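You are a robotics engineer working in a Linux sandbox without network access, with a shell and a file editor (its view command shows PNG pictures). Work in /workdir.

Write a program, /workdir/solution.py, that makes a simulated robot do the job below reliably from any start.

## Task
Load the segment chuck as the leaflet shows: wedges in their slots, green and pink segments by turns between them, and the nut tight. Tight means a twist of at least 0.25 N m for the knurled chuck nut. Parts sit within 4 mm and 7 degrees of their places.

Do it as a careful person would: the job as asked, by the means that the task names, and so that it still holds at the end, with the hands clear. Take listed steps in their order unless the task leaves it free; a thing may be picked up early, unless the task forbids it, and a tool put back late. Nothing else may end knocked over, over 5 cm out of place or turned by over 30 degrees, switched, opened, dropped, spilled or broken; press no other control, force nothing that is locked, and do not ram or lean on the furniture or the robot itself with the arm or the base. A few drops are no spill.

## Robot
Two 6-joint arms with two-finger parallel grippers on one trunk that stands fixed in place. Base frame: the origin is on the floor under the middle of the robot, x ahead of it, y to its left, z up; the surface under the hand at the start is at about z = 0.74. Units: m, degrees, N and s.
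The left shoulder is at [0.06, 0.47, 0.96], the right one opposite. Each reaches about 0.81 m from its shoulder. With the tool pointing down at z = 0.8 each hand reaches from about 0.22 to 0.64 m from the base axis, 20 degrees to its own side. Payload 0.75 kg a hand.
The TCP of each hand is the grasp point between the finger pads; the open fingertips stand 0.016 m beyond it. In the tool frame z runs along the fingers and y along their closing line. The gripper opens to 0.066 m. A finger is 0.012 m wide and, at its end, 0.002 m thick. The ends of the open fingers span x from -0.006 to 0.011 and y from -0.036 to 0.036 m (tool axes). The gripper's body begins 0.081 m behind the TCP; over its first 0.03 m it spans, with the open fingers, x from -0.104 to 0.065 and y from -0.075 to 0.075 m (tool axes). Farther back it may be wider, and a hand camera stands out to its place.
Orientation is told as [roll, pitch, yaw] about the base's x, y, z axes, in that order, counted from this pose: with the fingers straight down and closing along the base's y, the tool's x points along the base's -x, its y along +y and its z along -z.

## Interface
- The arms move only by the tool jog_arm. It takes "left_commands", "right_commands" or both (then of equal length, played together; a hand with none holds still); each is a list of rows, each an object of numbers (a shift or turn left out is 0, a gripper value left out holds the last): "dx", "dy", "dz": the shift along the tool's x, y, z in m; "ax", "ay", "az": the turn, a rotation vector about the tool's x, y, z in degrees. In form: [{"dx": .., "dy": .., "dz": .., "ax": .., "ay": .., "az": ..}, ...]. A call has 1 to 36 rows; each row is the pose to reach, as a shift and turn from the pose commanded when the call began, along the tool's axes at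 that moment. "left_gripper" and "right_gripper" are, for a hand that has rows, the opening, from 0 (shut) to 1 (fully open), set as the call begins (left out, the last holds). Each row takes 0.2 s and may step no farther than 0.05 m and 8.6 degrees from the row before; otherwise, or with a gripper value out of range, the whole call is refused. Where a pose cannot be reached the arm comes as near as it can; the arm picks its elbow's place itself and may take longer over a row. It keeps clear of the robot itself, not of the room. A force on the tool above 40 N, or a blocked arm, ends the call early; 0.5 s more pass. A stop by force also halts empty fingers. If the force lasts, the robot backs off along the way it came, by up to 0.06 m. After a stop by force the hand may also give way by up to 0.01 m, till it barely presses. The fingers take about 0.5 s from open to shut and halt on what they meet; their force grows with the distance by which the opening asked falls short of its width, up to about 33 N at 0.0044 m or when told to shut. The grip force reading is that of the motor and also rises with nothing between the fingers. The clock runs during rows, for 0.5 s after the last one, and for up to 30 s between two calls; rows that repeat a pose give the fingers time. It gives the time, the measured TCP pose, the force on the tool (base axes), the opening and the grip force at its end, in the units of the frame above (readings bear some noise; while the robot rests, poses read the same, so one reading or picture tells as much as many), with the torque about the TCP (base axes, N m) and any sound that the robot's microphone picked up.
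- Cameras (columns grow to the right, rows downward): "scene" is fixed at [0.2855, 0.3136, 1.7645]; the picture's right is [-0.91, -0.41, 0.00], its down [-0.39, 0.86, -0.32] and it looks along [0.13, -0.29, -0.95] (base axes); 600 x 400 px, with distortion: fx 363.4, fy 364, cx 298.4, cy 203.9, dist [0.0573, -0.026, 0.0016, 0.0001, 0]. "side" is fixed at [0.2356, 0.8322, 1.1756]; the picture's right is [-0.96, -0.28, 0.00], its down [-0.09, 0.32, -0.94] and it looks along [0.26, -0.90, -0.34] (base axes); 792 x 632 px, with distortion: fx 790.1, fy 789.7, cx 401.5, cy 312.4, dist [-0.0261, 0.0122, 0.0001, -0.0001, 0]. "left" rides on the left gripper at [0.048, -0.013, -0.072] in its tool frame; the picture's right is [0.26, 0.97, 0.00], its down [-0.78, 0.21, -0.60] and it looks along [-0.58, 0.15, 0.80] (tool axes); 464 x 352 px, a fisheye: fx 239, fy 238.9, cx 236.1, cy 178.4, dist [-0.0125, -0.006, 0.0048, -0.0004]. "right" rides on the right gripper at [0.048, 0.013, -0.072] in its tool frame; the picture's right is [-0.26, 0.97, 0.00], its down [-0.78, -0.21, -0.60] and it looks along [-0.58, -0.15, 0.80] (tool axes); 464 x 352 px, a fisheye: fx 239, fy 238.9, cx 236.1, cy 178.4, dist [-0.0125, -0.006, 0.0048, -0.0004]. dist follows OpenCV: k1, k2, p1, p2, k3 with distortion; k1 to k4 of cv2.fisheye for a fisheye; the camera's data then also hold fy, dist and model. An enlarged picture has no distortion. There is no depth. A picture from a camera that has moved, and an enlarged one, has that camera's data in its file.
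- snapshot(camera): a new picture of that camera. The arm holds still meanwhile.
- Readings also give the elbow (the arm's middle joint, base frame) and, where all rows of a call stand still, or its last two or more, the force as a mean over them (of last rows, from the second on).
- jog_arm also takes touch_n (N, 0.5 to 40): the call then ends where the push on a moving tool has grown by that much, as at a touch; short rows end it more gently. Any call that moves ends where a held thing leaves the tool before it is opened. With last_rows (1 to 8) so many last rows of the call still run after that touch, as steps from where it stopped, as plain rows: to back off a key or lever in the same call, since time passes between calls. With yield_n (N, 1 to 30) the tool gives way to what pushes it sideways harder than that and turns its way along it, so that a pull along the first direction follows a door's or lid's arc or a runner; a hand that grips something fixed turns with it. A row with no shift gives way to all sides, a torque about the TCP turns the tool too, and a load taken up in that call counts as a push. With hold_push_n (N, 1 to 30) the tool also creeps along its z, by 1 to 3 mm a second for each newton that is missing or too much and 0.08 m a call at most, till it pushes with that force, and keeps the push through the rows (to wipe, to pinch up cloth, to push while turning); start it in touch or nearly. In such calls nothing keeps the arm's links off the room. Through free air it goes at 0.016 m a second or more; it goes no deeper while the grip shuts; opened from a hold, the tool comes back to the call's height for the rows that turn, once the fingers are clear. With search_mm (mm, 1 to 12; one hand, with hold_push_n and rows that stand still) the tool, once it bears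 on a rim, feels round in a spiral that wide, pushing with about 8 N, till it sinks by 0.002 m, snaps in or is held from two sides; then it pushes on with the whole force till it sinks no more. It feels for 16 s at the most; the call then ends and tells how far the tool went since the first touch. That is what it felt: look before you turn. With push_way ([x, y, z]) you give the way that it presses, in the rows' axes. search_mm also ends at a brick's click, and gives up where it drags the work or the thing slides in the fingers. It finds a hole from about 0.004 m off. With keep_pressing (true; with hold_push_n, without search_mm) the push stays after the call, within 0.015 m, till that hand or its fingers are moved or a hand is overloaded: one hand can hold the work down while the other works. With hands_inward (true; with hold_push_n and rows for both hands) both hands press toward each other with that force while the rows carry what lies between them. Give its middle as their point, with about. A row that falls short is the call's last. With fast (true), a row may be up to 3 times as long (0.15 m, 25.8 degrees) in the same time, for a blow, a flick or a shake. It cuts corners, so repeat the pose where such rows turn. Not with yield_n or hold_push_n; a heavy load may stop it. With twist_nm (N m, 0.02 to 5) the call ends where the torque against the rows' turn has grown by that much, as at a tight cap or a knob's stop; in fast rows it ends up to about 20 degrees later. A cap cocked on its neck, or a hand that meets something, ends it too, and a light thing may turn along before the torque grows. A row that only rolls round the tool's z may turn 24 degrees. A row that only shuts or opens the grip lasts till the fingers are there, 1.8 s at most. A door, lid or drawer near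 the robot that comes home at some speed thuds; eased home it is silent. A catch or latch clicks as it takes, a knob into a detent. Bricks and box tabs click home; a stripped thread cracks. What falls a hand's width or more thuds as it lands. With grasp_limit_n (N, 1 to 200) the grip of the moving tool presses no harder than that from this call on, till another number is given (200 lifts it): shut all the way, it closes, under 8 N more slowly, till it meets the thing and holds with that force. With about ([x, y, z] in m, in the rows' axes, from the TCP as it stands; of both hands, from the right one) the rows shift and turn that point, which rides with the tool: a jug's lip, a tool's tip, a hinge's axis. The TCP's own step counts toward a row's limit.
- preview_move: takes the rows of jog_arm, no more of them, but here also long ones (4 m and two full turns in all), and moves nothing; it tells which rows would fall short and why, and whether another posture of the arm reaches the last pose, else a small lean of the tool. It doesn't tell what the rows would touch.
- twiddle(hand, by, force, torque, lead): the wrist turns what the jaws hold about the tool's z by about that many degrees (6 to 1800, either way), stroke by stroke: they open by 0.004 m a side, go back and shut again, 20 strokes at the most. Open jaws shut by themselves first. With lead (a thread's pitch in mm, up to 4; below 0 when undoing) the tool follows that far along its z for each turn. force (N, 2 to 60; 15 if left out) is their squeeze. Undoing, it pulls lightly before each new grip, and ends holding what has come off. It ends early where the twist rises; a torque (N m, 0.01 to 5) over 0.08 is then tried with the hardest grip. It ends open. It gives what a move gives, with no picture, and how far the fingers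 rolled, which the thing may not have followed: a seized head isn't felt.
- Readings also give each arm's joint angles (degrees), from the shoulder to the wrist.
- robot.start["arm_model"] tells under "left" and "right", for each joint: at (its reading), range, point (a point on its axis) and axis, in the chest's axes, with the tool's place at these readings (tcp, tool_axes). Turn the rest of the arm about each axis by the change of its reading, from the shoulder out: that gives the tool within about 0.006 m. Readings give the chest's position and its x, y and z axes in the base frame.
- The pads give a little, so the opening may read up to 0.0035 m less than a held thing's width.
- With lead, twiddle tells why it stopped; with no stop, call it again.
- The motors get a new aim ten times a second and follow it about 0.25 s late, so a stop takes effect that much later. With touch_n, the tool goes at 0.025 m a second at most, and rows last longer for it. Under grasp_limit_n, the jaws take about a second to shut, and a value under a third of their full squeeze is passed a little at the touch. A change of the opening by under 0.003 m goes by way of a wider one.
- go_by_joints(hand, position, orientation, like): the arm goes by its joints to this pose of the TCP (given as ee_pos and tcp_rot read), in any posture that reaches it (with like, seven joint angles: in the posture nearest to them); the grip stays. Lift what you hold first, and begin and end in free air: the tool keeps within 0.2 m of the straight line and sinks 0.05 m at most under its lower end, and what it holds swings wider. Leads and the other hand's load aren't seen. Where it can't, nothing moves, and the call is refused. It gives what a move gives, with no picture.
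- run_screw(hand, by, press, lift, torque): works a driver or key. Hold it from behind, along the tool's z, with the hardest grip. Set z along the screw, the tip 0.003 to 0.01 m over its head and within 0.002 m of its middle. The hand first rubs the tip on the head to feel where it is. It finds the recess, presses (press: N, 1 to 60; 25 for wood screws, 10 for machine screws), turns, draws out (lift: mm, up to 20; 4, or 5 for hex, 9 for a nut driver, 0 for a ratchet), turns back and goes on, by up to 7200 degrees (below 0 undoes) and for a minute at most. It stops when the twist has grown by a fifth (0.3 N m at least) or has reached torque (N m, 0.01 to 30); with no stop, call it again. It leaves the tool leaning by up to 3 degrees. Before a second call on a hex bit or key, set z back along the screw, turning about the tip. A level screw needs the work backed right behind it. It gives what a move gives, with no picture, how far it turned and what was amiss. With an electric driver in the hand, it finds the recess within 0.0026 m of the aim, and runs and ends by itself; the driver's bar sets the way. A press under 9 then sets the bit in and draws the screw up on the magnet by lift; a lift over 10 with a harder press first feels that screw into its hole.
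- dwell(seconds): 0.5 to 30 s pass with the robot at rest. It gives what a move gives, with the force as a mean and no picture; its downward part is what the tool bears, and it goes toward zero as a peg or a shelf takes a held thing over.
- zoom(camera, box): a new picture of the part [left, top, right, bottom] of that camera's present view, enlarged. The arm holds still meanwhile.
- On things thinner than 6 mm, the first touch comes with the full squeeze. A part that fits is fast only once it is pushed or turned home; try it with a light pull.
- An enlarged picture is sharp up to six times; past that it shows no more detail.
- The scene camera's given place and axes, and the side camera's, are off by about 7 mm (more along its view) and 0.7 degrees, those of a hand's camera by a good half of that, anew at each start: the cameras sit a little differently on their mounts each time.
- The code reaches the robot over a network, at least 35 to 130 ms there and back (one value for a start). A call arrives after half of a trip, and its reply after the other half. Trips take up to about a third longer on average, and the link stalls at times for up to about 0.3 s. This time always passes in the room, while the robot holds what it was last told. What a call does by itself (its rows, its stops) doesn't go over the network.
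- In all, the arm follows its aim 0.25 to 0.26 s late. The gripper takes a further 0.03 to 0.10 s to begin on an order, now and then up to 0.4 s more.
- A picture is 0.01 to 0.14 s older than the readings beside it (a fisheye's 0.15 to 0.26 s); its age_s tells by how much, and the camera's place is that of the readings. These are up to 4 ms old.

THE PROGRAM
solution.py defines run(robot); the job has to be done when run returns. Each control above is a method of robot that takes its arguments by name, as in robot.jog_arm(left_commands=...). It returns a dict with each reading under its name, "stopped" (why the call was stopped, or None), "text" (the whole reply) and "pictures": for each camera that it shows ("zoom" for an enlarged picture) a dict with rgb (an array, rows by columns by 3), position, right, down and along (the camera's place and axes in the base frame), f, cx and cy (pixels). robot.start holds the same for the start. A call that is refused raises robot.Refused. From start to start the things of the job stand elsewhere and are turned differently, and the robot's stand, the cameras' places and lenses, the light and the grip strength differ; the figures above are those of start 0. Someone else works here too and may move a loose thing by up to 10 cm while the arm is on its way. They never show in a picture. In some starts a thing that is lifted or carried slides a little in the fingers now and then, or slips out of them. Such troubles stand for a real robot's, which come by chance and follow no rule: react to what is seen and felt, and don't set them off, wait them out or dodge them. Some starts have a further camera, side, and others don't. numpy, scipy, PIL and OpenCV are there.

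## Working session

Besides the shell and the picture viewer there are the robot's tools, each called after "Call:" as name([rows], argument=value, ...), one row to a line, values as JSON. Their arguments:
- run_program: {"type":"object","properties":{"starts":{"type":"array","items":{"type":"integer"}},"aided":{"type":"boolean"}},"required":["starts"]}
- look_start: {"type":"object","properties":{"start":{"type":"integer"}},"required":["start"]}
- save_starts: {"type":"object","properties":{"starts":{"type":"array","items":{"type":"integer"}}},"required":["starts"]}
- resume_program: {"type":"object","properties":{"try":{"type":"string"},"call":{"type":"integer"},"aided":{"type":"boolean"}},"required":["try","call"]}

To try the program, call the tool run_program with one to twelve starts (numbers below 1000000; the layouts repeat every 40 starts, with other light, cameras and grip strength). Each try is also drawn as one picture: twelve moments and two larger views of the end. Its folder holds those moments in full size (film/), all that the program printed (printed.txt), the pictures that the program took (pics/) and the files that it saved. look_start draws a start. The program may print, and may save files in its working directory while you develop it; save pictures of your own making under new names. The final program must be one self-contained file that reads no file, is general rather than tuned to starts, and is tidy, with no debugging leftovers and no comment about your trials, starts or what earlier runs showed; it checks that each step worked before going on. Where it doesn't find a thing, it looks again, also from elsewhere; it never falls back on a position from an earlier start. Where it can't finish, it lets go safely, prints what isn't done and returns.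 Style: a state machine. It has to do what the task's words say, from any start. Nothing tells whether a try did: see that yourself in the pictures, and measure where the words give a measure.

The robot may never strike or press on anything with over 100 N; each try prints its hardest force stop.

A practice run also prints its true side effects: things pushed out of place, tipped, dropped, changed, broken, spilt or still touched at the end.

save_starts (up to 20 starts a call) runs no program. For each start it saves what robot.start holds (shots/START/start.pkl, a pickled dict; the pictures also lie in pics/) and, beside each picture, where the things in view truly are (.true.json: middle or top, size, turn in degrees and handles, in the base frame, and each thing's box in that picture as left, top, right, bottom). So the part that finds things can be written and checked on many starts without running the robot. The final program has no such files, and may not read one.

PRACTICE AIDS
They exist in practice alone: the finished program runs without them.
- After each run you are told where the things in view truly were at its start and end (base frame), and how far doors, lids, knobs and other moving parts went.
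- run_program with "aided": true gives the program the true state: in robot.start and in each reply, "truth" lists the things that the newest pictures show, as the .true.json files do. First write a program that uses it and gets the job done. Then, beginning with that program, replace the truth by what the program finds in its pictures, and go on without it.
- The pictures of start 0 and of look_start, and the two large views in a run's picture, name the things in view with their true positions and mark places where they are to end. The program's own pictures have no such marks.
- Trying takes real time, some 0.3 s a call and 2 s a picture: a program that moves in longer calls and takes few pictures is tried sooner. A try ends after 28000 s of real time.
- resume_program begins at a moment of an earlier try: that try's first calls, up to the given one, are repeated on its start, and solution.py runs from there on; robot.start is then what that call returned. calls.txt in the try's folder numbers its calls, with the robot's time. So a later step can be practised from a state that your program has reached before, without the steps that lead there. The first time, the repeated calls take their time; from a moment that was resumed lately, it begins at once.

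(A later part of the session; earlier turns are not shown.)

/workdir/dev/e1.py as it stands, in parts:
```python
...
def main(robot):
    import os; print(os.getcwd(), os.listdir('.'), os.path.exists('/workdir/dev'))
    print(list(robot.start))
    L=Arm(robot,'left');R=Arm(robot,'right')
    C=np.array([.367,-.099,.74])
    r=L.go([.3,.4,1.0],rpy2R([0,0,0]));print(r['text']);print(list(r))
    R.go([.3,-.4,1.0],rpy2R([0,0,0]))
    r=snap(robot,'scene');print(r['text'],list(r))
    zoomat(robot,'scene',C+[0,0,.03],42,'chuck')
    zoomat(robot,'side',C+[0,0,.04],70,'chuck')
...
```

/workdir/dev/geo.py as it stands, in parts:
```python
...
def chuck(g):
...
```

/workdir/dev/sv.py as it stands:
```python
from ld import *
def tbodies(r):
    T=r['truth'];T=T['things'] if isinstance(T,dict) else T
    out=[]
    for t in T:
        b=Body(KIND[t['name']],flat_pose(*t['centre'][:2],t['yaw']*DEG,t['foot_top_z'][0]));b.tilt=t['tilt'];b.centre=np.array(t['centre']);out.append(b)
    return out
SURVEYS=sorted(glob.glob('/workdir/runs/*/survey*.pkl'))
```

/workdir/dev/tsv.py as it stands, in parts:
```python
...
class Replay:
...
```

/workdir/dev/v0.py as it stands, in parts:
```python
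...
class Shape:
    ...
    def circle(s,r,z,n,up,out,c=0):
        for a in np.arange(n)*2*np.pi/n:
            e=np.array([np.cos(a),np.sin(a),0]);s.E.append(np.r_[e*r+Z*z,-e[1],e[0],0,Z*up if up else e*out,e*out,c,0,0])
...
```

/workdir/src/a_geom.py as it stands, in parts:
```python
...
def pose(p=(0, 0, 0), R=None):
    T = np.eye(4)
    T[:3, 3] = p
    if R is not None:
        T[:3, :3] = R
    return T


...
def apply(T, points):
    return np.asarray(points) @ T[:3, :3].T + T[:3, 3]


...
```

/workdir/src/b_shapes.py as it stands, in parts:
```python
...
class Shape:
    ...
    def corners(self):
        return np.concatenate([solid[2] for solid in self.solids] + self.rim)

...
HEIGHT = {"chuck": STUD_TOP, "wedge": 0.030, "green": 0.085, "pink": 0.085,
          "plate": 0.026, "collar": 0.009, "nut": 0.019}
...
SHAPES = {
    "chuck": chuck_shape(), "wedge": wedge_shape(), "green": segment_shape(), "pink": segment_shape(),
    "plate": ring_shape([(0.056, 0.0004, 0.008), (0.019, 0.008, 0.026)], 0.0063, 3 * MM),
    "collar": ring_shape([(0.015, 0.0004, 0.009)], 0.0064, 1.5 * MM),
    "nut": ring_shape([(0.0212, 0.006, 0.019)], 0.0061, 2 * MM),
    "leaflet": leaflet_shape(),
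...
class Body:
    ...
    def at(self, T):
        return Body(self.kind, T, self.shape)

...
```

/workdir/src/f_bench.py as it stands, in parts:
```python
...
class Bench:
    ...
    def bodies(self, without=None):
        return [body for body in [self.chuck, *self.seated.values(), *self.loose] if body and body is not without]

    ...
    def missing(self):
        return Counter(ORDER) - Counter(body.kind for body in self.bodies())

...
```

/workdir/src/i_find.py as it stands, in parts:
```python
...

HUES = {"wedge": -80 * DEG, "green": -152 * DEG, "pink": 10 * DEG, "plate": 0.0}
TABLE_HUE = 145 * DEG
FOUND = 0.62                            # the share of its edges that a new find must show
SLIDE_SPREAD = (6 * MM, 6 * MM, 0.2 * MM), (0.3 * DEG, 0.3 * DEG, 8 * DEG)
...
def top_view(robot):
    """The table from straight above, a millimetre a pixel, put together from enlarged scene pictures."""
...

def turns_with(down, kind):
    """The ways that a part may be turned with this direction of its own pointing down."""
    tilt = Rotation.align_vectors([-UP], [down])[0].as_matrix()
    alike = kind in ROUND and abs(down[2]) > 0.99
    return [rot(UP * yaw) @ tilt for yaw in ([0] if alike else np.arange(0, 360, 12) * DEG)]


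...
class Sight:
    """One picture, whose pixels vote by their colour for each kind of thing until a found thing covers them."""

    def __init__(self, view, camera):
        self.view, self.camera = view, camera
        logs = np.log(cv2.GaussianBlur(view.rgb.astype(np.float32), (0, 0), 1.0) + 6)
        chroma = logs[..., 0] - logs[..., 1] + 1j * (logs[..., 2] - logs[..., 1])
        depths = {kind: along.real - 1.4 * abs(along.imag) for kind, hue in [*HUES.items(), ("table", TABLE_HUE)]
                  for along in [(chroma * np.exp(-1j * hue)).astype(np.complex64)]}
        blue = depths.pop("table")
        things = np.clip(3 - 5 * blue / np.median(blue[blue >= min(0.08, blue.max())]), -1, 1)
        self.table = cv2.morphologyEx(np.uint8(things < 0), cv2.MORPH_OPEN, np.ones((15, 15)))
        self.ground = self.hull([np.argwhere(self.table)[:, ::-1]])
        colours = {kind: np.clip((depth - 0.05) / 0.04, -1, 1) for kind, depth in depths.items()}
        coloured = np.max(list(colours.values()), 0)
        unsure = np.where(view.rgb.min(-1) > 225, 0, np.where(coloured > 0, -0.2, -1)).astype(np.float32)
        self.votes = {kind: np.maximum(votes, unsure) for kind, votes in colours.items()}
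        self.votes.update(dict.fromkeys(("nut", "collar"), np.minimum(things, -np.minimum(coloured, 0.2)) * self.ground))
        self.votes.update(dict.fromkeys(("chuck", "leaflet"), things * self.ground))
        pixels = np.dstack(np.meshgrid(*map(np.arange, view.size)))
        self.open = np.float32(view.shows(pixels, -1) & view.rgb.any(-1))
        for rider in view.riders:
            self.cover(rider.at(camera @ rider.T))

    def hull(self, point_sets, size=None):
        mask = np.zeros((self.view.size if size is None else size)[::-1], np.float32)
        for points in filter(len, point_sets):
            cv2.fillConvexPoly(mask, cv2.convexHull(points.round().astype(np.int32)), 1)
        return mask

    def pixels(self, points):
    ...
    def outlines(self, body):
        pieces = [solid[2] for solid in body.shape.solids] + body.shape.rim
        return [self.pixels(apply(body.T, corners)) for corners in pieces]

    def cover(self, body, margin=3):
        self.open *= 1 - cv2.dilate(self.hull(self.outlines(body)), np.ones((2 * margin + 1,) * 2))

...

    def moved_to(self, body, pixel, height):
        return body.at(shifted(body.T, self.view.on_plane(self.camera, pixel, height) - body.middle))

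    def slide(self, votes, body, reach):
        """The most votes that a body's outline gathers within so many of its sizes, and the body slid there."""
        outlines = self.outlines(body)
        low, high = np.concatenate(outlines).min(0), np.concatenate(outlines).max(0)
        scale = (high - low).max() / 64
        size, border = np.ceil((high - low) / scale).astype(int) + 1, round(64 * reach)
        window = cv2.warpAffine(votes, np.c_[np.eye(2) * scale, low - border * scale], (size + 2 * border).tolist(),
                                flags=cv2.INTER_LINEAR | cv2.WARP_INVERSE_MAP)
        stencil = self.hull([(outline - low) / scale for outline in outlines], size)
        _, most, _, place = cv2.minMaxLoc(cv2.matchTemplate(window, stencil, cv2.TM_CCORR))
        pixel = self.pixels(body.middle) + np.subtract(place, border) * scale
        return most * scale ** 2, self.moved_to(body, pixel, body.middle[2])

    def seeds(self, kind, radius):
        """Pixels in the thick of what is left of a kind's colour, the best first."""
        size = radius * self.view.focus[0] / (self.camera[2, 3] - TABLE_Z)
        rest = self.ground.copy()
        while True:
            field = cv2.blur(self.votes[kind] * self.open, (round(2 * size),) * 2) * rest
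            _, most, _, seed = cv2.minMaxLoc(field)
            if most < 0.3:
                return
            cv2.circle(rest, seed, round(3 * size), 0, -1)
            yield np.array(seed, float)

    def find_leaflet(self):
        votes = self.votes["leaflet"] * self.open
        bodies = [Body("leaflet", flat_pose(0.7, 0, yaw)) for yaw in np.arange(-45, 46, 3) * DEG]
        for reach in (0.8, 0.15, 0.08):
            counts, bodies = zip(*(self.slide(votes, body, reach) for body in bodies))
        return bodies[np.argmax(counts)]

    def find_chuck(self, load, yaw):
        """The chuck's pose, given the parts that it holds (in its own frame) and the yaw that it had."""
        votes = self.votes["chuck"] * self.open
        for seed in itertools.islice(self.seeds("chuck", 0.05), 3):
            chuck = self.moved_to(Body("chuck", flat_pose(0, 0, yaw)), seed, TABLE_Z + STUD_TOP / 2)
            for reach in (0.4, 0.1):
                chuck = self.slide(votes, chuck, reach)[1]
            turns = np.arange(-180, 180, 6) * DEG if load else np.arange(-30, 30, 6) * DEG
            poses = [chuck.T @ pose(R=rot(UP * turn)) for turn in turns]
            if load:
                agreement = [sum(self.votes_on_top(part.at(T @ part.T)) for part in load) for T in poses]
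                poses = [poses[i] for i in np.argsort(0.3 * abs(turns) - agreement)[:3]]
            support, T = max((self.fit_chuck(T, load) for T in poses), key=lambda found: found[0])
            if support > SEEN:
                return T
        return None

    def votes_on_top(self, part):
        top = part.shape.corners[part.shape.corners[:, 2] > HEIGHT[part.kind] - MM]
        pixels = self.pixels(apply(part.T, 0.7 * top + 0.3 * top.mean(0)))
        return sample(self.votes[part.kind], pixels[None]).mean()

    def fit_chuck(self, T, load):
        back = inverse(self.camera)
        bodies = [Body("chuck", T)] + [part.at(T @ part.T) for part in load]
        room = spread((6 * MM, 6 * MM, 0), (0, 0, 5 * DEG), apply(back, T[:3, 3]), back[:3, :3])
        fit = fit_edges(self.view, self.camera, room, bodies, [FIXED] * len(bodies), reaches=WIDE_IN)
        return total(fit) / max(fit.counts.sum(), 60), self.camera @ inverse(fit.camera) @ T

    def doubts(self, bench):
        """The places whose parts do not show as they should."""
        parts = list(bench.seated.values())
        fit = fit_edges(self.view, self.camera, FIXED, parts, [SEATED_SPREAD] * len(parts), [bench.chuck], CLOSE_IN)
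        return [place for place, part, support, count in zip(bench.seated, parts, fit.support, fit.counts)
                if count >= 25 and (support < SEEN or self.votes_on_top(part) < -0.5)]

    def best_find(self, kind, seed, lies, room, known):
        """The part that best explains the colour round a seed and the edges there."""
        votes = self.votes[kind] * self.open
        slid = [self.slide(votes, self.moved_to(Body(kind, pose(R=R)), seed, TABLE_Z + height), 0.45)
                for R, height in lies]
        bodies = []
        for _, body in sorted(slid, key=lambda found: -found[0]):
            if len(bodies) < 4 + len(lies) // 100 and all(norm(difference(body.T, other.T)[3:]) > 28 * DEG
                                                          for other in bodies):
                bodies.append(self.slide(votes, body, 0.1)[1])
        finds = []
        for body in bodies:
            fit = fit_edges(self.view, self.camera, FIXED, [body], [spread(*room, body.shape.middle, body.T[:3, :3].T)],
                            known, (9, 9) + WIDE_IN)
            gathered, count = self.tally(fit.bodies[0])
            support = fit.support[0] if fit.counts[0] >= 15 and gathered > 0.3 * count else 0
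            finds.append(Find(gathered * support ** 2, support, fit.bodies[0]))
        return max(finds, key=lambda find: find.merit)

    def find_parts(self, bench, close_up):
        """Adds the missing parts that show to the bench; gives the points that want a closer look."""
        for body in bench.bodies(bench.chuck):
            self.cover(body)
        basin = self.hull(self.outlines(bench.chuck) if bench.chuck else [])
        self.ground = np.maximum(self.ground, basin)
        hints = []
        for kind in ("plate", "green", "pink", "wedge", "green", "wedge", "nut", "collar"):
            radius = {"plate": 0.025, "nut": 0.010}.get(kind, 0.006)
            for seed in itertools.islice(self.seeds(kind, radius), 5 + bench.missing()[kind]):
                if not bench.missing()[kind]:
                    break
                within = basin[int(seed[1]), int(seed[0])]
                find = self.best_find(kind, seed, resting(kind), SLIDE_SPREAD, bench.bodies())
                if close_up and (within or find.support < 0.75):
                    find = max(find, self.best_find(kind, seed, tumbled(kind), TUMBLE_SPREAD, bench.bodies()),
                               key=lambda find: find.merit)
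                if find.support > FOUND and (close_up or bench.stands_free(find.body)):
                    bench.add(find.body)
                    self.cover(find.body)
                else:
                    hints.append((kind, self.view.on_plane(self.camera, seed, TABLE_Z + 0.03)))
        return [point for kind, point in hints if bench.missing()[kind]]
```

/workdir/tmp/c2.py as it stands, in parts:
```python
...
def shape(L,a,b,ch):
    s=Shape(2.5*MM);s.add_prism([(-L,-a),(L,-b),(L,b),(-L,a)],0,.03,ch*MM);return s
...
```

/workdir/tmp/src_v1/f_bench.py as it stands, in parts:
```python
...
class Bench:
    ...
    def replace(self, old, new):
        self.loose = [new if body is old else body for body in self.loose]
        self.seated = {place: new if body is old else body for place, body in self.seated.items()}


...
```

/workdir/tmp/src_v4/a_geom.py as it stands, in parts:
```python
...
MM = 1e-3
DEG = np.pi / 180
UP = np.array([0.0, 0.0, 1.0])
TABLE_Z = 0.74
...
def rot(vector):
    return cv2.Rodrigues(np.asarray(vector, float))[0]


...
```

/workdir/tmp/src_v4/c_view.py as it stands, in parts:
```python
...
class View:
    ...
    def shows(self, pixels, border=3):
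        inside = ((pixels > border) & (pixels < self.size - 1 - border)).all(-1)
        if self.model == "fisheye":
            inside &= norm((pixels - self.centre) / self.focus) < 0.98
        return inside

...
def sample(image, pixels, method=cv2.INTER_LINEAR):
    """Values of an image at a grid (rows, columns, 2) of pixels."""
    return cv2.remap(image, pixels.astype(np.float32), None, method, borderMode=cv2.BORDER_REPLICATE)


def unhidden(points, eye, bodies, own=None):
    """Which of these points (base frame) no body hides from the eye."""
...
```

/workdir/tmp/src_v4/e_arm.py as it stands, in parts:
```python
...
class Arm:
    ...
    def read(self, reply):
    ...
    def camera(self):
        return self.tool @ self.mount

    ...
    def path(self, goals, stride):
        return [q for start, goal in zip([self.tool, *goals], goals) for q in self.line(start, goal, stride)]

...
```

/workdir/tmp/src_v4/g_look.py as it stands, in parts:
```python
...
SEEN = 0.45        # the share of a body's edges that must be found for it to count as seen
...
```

View /workdir/tmp/o.png

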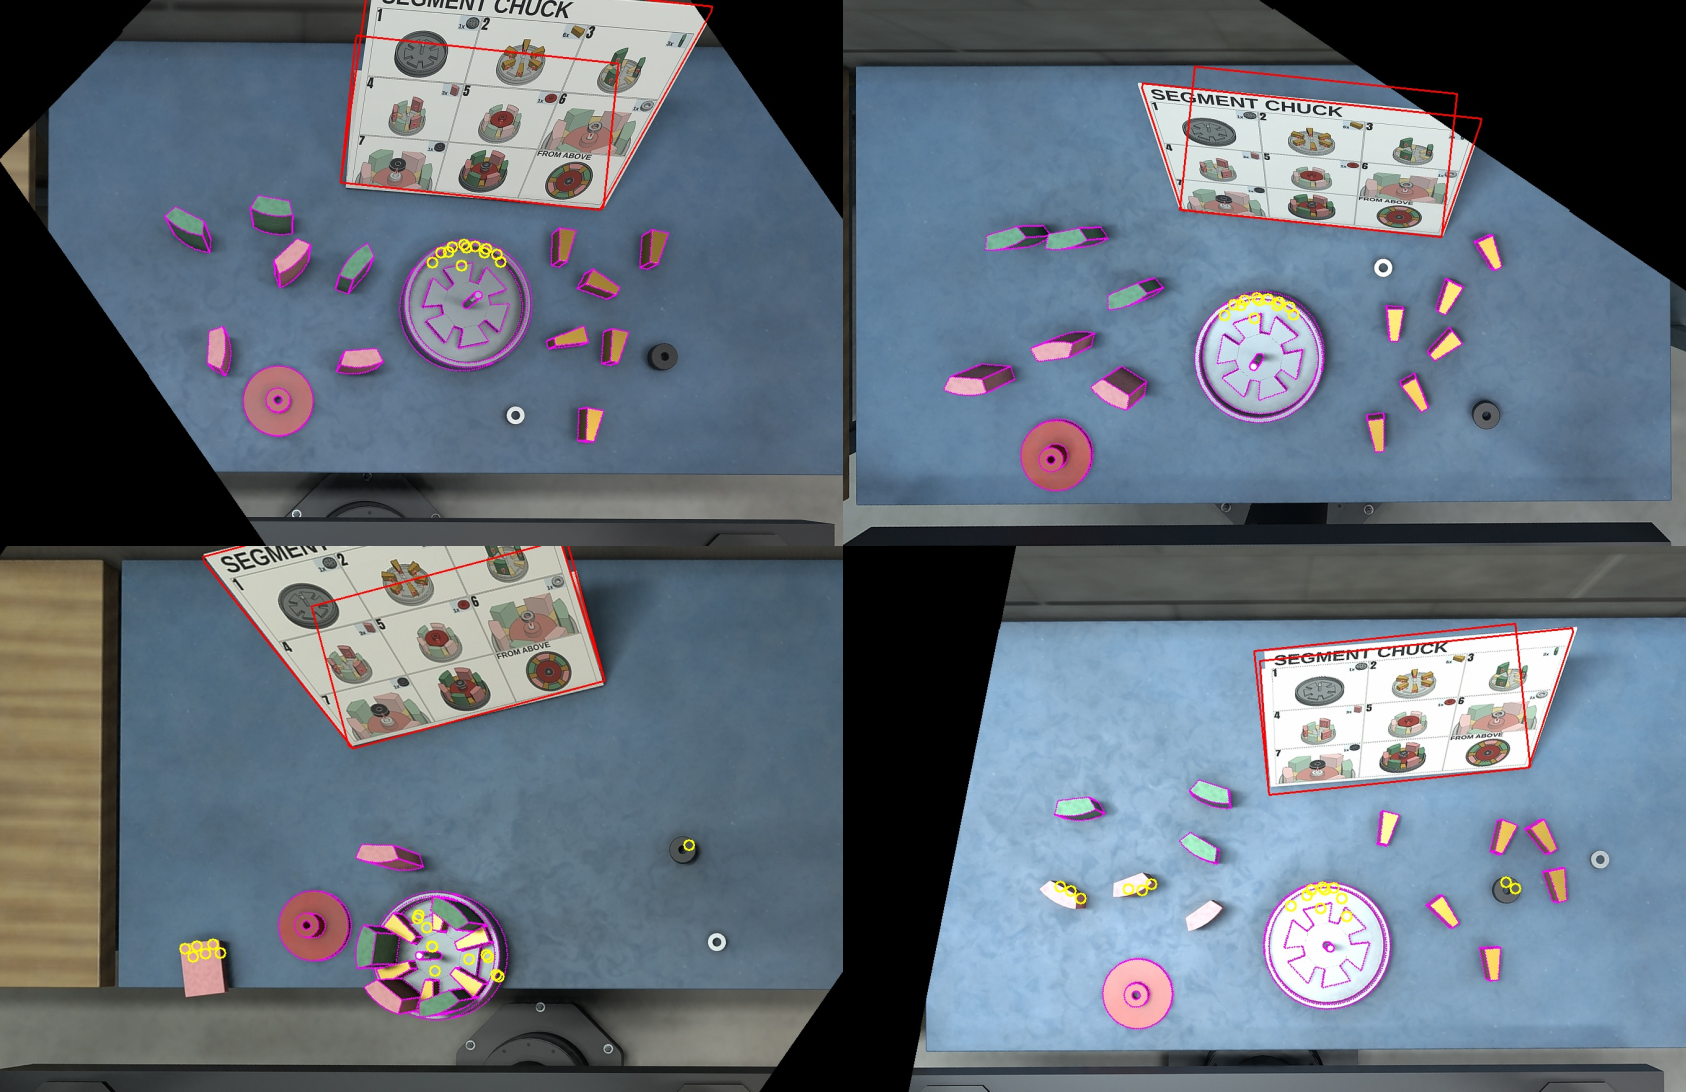

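```bash
cd /workdir && cat > dev/sub.py <<'E'
def sub(f,a,b,n=1):
    f='/workdir/src/'+f if '/' not in f else f
    s=open(f).read();assert s.count(a)>=1,(f,a);assert n==0 or s.count(a)==1,('many',f,a);open(f,'w').write(s.replace(a,b))
def between(f,a,b,new):
    f='/workdir/src/'+f if '/' not in f else f
    s=open(f).read();i=s.index(a);j=s.index(b,i) if b else len(s);open(f,'w').write(s[:i]+new+s[j:])
E
python3 - <<'E'
import sys;sys.path.insert(0,'/workdir/dev')
from sub import *
f='i_find.py'
between(f,'    def __init__(self, view, camera):','    def hull(','''    def __init__(self, view, camera):
        self.view, self.camera = view, camera
        rgb = cv2.GaussianBlur(view.rgb.astype(np.float32), (0, 0), 1.0)
        red, green, blue = np.log(rgb + 6).transpose(2, 0, 1)
        glare = np.clip(rgb.max(-1) / 40 - 5, 0, 1)
        depths = {}
        for kind, hue in HUES.items():
            along = (red - green + 1j * (blue - green)) * np.complex64(np.exp(-1j * hue))
            depths[kind] = (along.real - 1.4 * abs(along.imag)) * (1 + glare)
        cloth = depths.pop("table")
        things = np.clip(3 - 5 * cloth / np.median(cloth[cloth >= min(0.08, cloth.max())]), -1, 1)
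        patches = cv2.connectedComponents(cv2.morphologyEx(np.uint8(things < 0), cv2.MORPH_OPEN, np.ones((9, 9))))[1]
        areas = np.bincount(patches.ravel()) * (np.arange(patches.max() + 1) > 0)
        self.table = (areas > 0.2 * areas.max())[patches]
        self.ground = self.hull([np.argwhere(self.table)[:, ::-1]])
        colours = {kind: np.clip((depth - 0.05) / 0.04, -1, 1) for kind, depth in depths.items()}
        coloured = np.max(list(colours.values()), 0)
        least = np.maximum(np.where(coloured > 0, -0.2, -1), glare * (things > 0) - 1).astype(np.float32)
        self.votes = {kind: np.maximum(votes, least) for kind, votes in colours.items()}
        self.votes["grey"] = np.minimum(things, -np.minimum(coloured, 0.2)) * self.ground
        self.votes["any"] = things * self.ground
        pixels = np.dstack(np.meshgrid(*map(np.arange, view.size)))
        self.silence(~(view.shows(pixels, -1) & view.rgb.any(-1)), self.votes)
        for rider in view.riders:
            self.cover(rider.at(camera @ rider.T))

''')
between(f,'    def cover(','    def moved_to(','''    def silence(self, mask, colours):
        for colour in colours:
            self.votes[colour][mask] = 0

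    def cover(self, body, margin=3, spare=()):
        """Silences a found body's colour within its outline, though not where the spared bodies lie on it."""
        mask = cv2.dilate(self.hull(self.outlines(body)), np.ones((2 * margin + 1,) * 2))
        spared = cv2.erode(self.hull([piece for other in spare for piece in self.outlines(other)]), np.ones((7, 7)))
        self.silence(mask > spared, [COLOUR[body.kind]] if body.kind in COLOUR else self.votes)

    def tally(self, body):
        """The sum of the votes within a body's outline, and the number of them."""
        votes = self.votes[COLOUR[body.kind]][self.hull(self.outlines(body)) > 0]
        return votes.sum(), np.count_nonzero(votes)

''')
between(f,'    def seeds(','    def find_leaflet(','''    def seeds(self, colour, radius):
        """Pixels in the thick of what is left of a colour, the best first."""
        size = radius * self.view.focus[0] / (self.camera[2, 3] - TABLE_Z)
        rest = self.ground.copy()
        while True:
            field = np.maximum(self.votes[colour], 0)
            for _ in range(2):
                field = cv2.blur(field, (round(2 * size),) * 2)
            _, most, _, seed = cv2.minMaxLoc(field * rest)
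            if most < 0.3:
                return
            cv2.circle(rest, seed, round(2.5 * size), 0, -1)
            yield np.array(seed, float)

''')
sub(f,'''        votes = self.votes["leaflet"] * self.open
''','')
sub(f,'self.slide(votes, body, reach) for body in bodies','self.slide("any", body, reach) for body in bodies')
sub(f,'''        votes = self.votes["chuck"] * self.open
''','')
sub(f,'self.seeds("chuck", 0.05)','self.seeds("any", 0.06)')
sub(f,'self.slide(votes, chuck, reach)','self.slide("any", chuck, reach)')
sub(f,'def slide(self, votes, body, reach)','def slide(self, colour, body, reach)')
sub(f,'''cv2.warpAffine(votes, np.c_[np.eye(2) * scale, low - border * scale], (size + 2 * border).tolist(),
                                flags''','''cv2.warpAffine(self.votes[colour], np.c_[np.eye(2) * scale, low - border * scale],
                                (size + 2 * border).tolist(), flags''')
between(f,'            turns = np.arange(-180','    def fit_chuck','''            turns = np.arange(-180, 180, 6) * DEG if load else np.arange(-30, 30, 6) * DEG
            poses = [chuck.T @ pose(R=rot(UP * turn)) for turn in turns]
            if load:
                agreement = [np.mean([self.votes_on_top(part.at(T @ part.T)) for part in load]) for T in poses]
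                poses = [poses[np.argmax(agreement - 0.05 * abs(turns))]]
            support, T = max((self.fit_chuck(T, load) for T in poses), key=lambda found: found[0])
            if support > SEEN:
                return T
        return None

    def votes_on_top(self, part, others=()):
        top = part.shape.corners[part.shape.corners[:, 2] > HEIGHT[part.kind] - MM]
        points = apply(part.T, 0.7 * top + 0.3 * top.mean(0))
        votes = sample(self.votes[COLOUR[part.kind]], self.pixels(points)[None])[0]
        return (votes * unhidden(points, self.camera[:3, 3], others, part)).mean()

''')
sub(f,'self.votes_on_top(part) < -0.5','self.votes_on_top(part, parts) < -0.5')
sub(f,'''        votes = self.votes[kind] * self.open
        slid = [self.slide(votes, self''','''        slid = [self.slide(COLOUR[kind], self''')
sub(f,'self.slide(votes, body, 0.1)','self.slide(COLOUR[kind], body, 0.1)')
sub(f,'''        for body in bench.bodies(bench.chuck):
            self.cover(body)
''','''        for body in bench.bodies():
            self.cover(body, spare=bench.seated.values() if body is bench.chuck else ())
''')
sub(f,'''            radius = {"plate": 0.025, "nut": 0.010}.get(kind, 0.006)
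            for seed in itertools.islice(self.seeds(kind, radius), 5 + bench.missing()[kind]):''','''            seeds = self.seeds(COLOUR[kind], 0.35 * SHAPES[kind].radius)
            for seed in itertools.islice(seeds, 4 + bench.missing()[kind]):''')
sub(f,'''HUES = {"wedge": -80 * DEG, "green": -152 * DEG, "pink": 10 * DEG, "plate": 0.0}
TABLE_HUE = 145 * DEG
''','''HUES = {"brass": -80 * DEG, "green": -152 * DEG, "red": 7 * DEG, "table": 145 * DEG}
COLOUR = {"wedge": "brass", "green": "green", "pink": "red", "plate": "red",
          "chuck": "grey", "collar": "grey", "nut": "grey"}
''')
E
(python3 dev/tsv.py 8 54 2 > tmp/a.txt 2>&1 & python3 dev/tsv.py 9 54 2 > tmp/b.txt 2>&1; wait); sort -n tmp/a.txt tmp/b.txt | sed 's/survey_//; s/leaf.*ch / /'
```

```text
                                                     ^^^
                                                     ^^^
    p=V.on_plane(cam,V.project(apply(inverse(V.told),x.T[:3,3])),.74)
    p=V.on_plane(cam,V.project(apply(inverse(V.told),x.T[:3,3])),.74)
  File "/workdir/dev/tsv.py", line 30, in <module>
  File "/workdir/dev/tsv.py", line 30, in <module>
AttributeError: 'NoneType' object has no attribute 'T'
AttributeError: 'NoneType' object has no attribute 'T'
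NO CHUCK
NO CHUCK
Traceback (most recent call last):
Traceback (most recent call last):
8 start40/survey edge 0.237  [0.6 0.7] max [1.2 1. ] {} [] 0 1.4 2.6s
9 start41/survey edge 0.195  [0.1 0.1] max [0.9 1. ] {} [] 0 1.4 2.5s
10 start53/survey edge 0.126  [0.2 0.7] max [0.6 1.3] {'collar': 1, 'nut': 1} [] 10 1.3 2.9s
11 start63/survey edge 0.306  [0.3 0.9] max [0.9 1.4] {} [] 0 1.3 2.5s
12 start101/012 edge 0.269  [0.7 0. ] max [0.9 0.8] {} [] 0 1.2 2.6s
13 start101/052 edge 0.269  [0.7 0.3] max [0.8 0.9] {} [] 0 1.2 2.5s
14 start101/511 edge 0.269  [0.9 0. ] max [0.9 0. ] {} [] 0 1.2 0.9s
15 start106/012 edge 0.294  [0.3 0.2] max [1.  1.6] {} [] 0 1.1 2.5s
16 start106/082 edge 0.294  [0.2 0.1] max [1.  1.3] {} [] 0 1.2 2.4s
17 start106/108 edge 0.294  [0.1 0.1] max [1.1 1.3] {} [] 0 1.1 2.5s
18 start106/142 edge 0.294  [0.5 0.4] max [0.8 1.3] {} [] 0 1.1 2.6s
19 start106/489 edge 0.294  [0.4 0.5] max [1.  1.1] {} [] 0 1.1 1.0s
20 start114/012 edge 0.286  [0.5 0.7] max [1.1 1.6] {} [] 0 1.1 2.3s
21 start114/063 edge 0.286  [0.8 0.3] max [0.8 1.5] {} [] 0 1.2 2.4s
22 start114/087 edge 0.286  [0.7 0.2] max [0.8 1.5] {} [] 0 1.1 2.4s
23 start114/116 edge 0.286  [0.7 0.3] max [0.8 1.5] {} [] 0 1.1 2.3s
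24 start114/223 edge 0.286  [0.6 0.2] max [0.8 1.4] {} [] 0 1.2 1.8s
25 start114/426 edge 0.286  [0.5 0.1] max [0.8 0.1] {'pink': 1} [] 4 1.1 1.5s
26 start116/012 edge 0.284  [0.7 0.3] max [0.8 1. ] {} [] 0 1.1 2.5s
27 start116/052 edge 0.284  [0.4 0. ] max [0.7 1. ] {} [] 0 1.2 2.6s
28 start116/102 edge 0.284  [0.1 0.4] max [0.9 1.3] {} [] 0 1.2 2.7s
29 start116/530 edge 0.284  [0.5 0.1] max [0.5 0.1] {} [] 0 1.2 1.0s
30 start119/012 edge 0.290  [0.8 0.2] max [1.1 2.1] {} [] 0 1.2 2.8s
31 start119/075 edge 0.290  [0.6 1. ] max [1.  2.1] {} [] 0 1.2 2.8s
32 start80/012 edge 0.239  [0.3 0.2] max [0.9 0.9] {} [] 0 1.1 2.4s
```

```bash
cd /workdir && cat > tmp/dbg.py <<'E'
import sys;sys.path.insert(0,'dev')
from tsv import *
ims=[]
for n in map(int,sys.argv[1:]):
    P=pickle.load(open(SURVEYS[n],'rb'));V=top_view(Replay(P));S=Sight(V,V.told)
    im=np.dstack([S.votes['any']*100+128,S.votes['grey']*100+128,S.table*120]).astype(np.uint8)
    S.cover(S.find_leaflet(),10)
    for s in itertools.islice(S.seeds('any',.06),3): cv2.circle(im,tuple(s.astype(int)),10,(255,0,0),-1)
    ims.append(cv2.resize(np.hstack([V.rgb,im]),None,fx=.55,fy=.55,interpolation=cv2.INTER_AREA))
cv2.imwrite('tmp/o.png',np.vstack(ims)[...,::-1])
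E
python3 tmp/dbg.py 10 33 48
```

```text
(no output)
```

View /workdir/tmp/o.png

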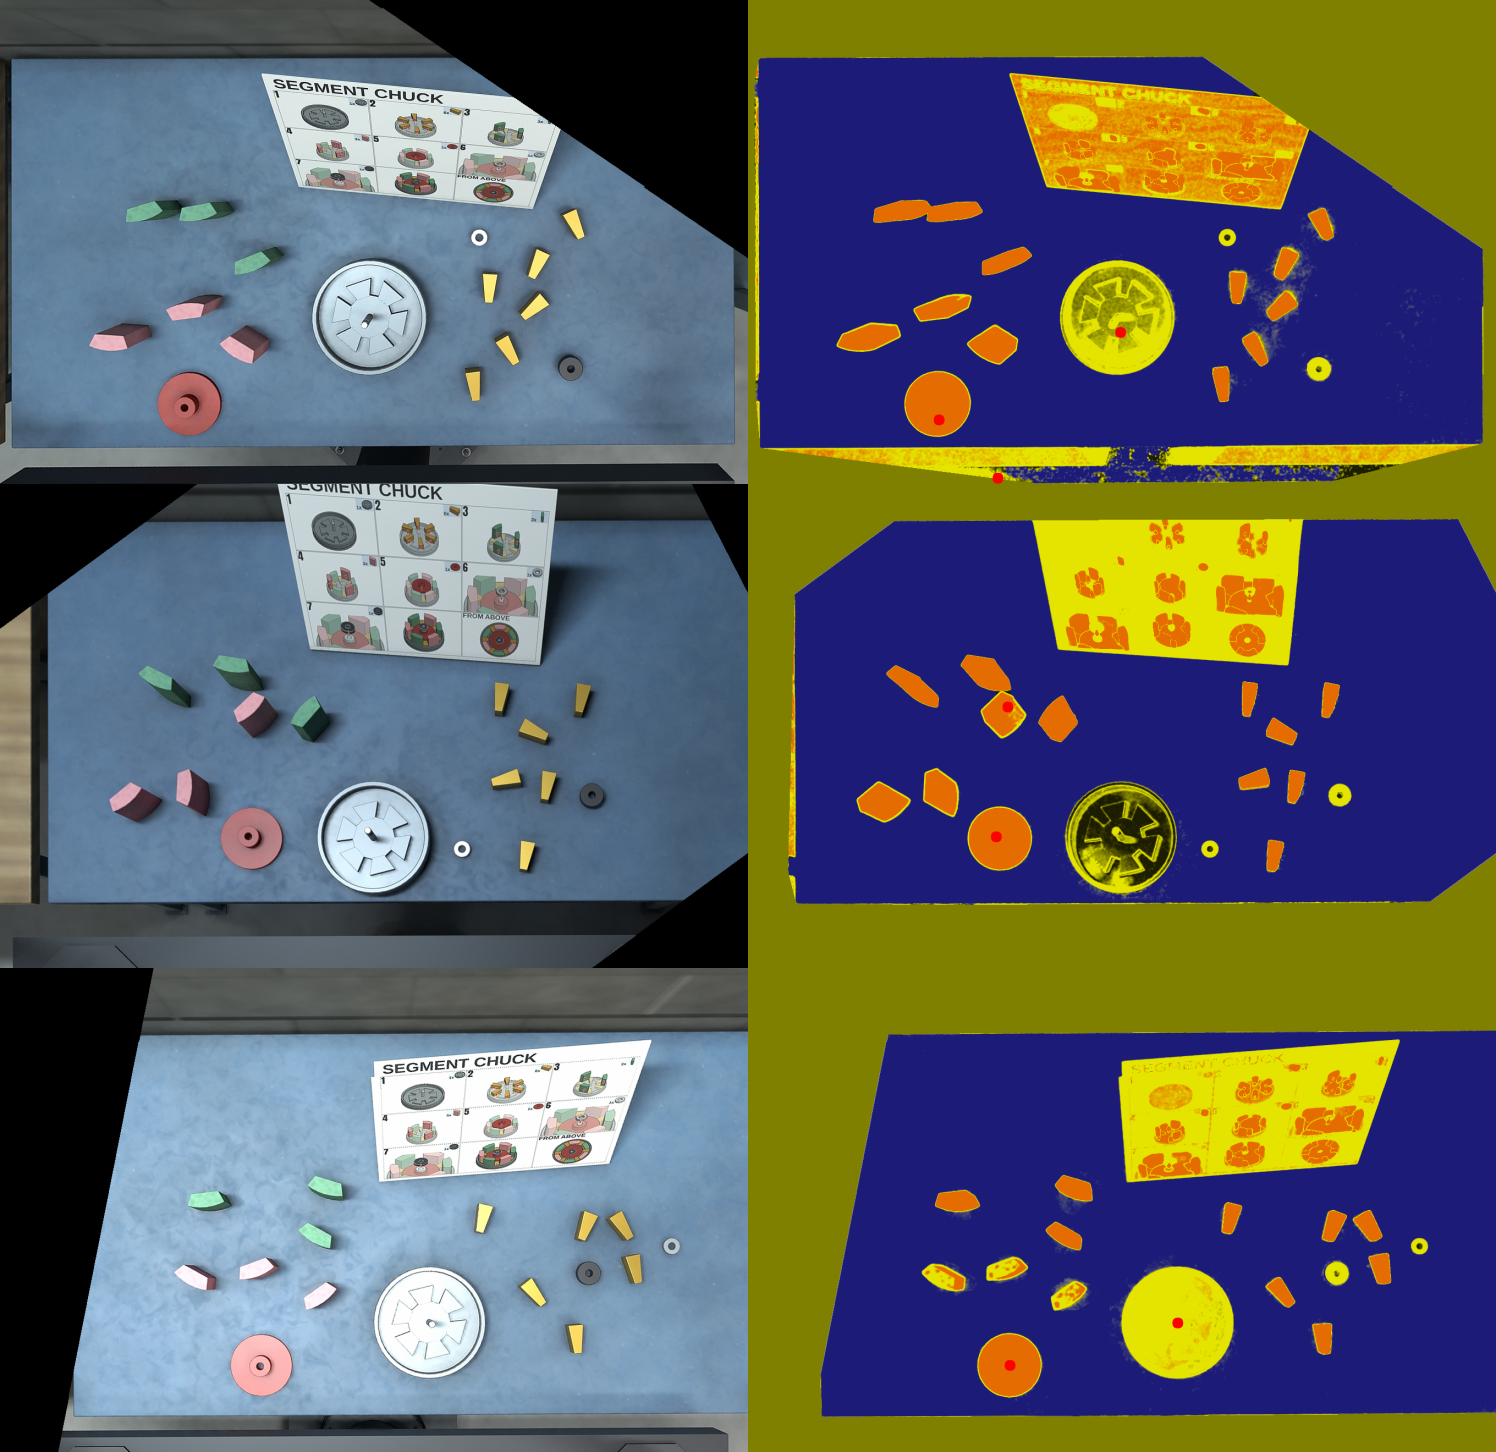

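```bash
cd /workdir && python3 - <<'E'
import sys;sys.path.insert(0,'/workdir/dev')
from sub import *
f='i_find.py'
between(f,'        rgb = cv2.GaussianBlur(view.rgb','        patches =','''        rgb = cv2.GaussianBlur(view.rgb.astype(np.float32), (0, 0), 1.0)
        red, green, blue = np.log(rgb + 6).transpose(2, 0, 1)
        glare = np.clip(rgb.max(-1) / 40 - 5, 0, 1)
        depths = {}
        for colour, (hue, narrowness, least) in HUES.items():
            along = (red - green + 1j * (blue - green)) * np.complex64(np.exp(-1j * hue))
            depths[colour] = (along.real - narrowness * abs(along.imag)) * (1 + glare) - least
        cloth = depths.pop("table")
        plain = cloth > 0.6 * np.percentile(cloth, 85)
        light = green - local_mean(green, plain)
        things = np.clip(3 - 5 * cloth / np.maximum(local_mean(cloth, plain), 0.05)
                         + 5 * np.maximum(light - 0.15, 0) + 5 * np.maximum(-light - 0.7, 0), -1, 1)
''')
sub(f,'{kind: np.clip((depth - 0.05) / 0.04, -1, 1) for kind, depth in depths.items()}','{colour: np.clip(depth / 0.04, -1, 1) for colour, depth in depths.items()}')
sub(f,'{kind: np.maximum(votes, least) for kind, votes in colours.items()}','{colour: np.maximum(votes, least) for colour, votes in colours.items()}')
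sub(f,'''HUES = {"brass": -80 * DEG, "green": -152 * DEG, "red": 7 * DEG, "table": 145 * DEG}
''','''# For each colour: its hue, how narrowly that is taken, and the least strength that counts.
HUES = {"brass": (-80 * DEG, 1.4, 0.07), "green": (-152 * DEG, 1.2, 0.08), "red": (20 * DEG, 0.9, 0.04),
        "table": (145 * DEG, 1.4, 0.0)}
''')
sub(f,'''def turns_with(''','''def local_mean(image, mask):
    sums = [cv2.blur(np.float32(values), (401, 401)) for values in (image * mask, mask)]
    return (sums[0] + 0.05 * (image * mask).sum() / (mask.sum() + 1.0)) / (sums[1] + 0.05)


def turns_with(''')
sub(f,'''.clip(3 - 5 * cloth''','''.clip(3 - 5 * cloth''')
sub(f,'''0), -1, 1)
        patches''','''0), -1, 1).astype(np.float32)
        patches''')
E
python3 tmp/dbg.py 10 33 48;(python3 dev/tsv.py 8 54 2 > tmp/a.txt 2>&1 & python3 dev/tsv.py 9 54 2 > tmp/b.txt 2>&1; wait); sort -n tmp/a.txt tmp/b.txt | sed 's/survey_//; s/leaf.*ch / /' | awk '{print}' | grep -vE "\{\} \[\] 0"; cat tmp/a.txt tmp/b.txt | wc -l;  sort -n tmp/a.txt tmp/b.txt | awk '{print $4}' | tr '\n' ' '; sort -n tmp/a.txt tmp/b.txt | grep -o "max \[[^]]*\]" | tr -d 'max[]' | sort -n | tail -3
```

```text
25 start114/426 edge 0.286  [0.5 0.1] max [0.8 0.1] {'pink': 1} [] 5 1.2 1.7s
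43 start83/408 edge 0.291  [0.7 0.3] max [0.7 1.3] {'green': 1} [] 0 1.2 1.2s
46
0.236 0.195 0.188 0.306 0.269 0.269 0.269 0.294 0.294 0.294 0.294 0.294 0.286 0.286 0.286 0.286 0.286 0.286 0.284 0.284 0.284 0.284 0.290 0.290 0.239 0.240 0.240 0.240 0.239 0.239 0.239 0.291 0.291 0.291 0.291 0.291 0.236 0.236 0.287 0.287 0.187 0.187 0.187 0.187 0.303 0.303  1.2 1.1
 1.2 1.5
 1.3 1.6
```

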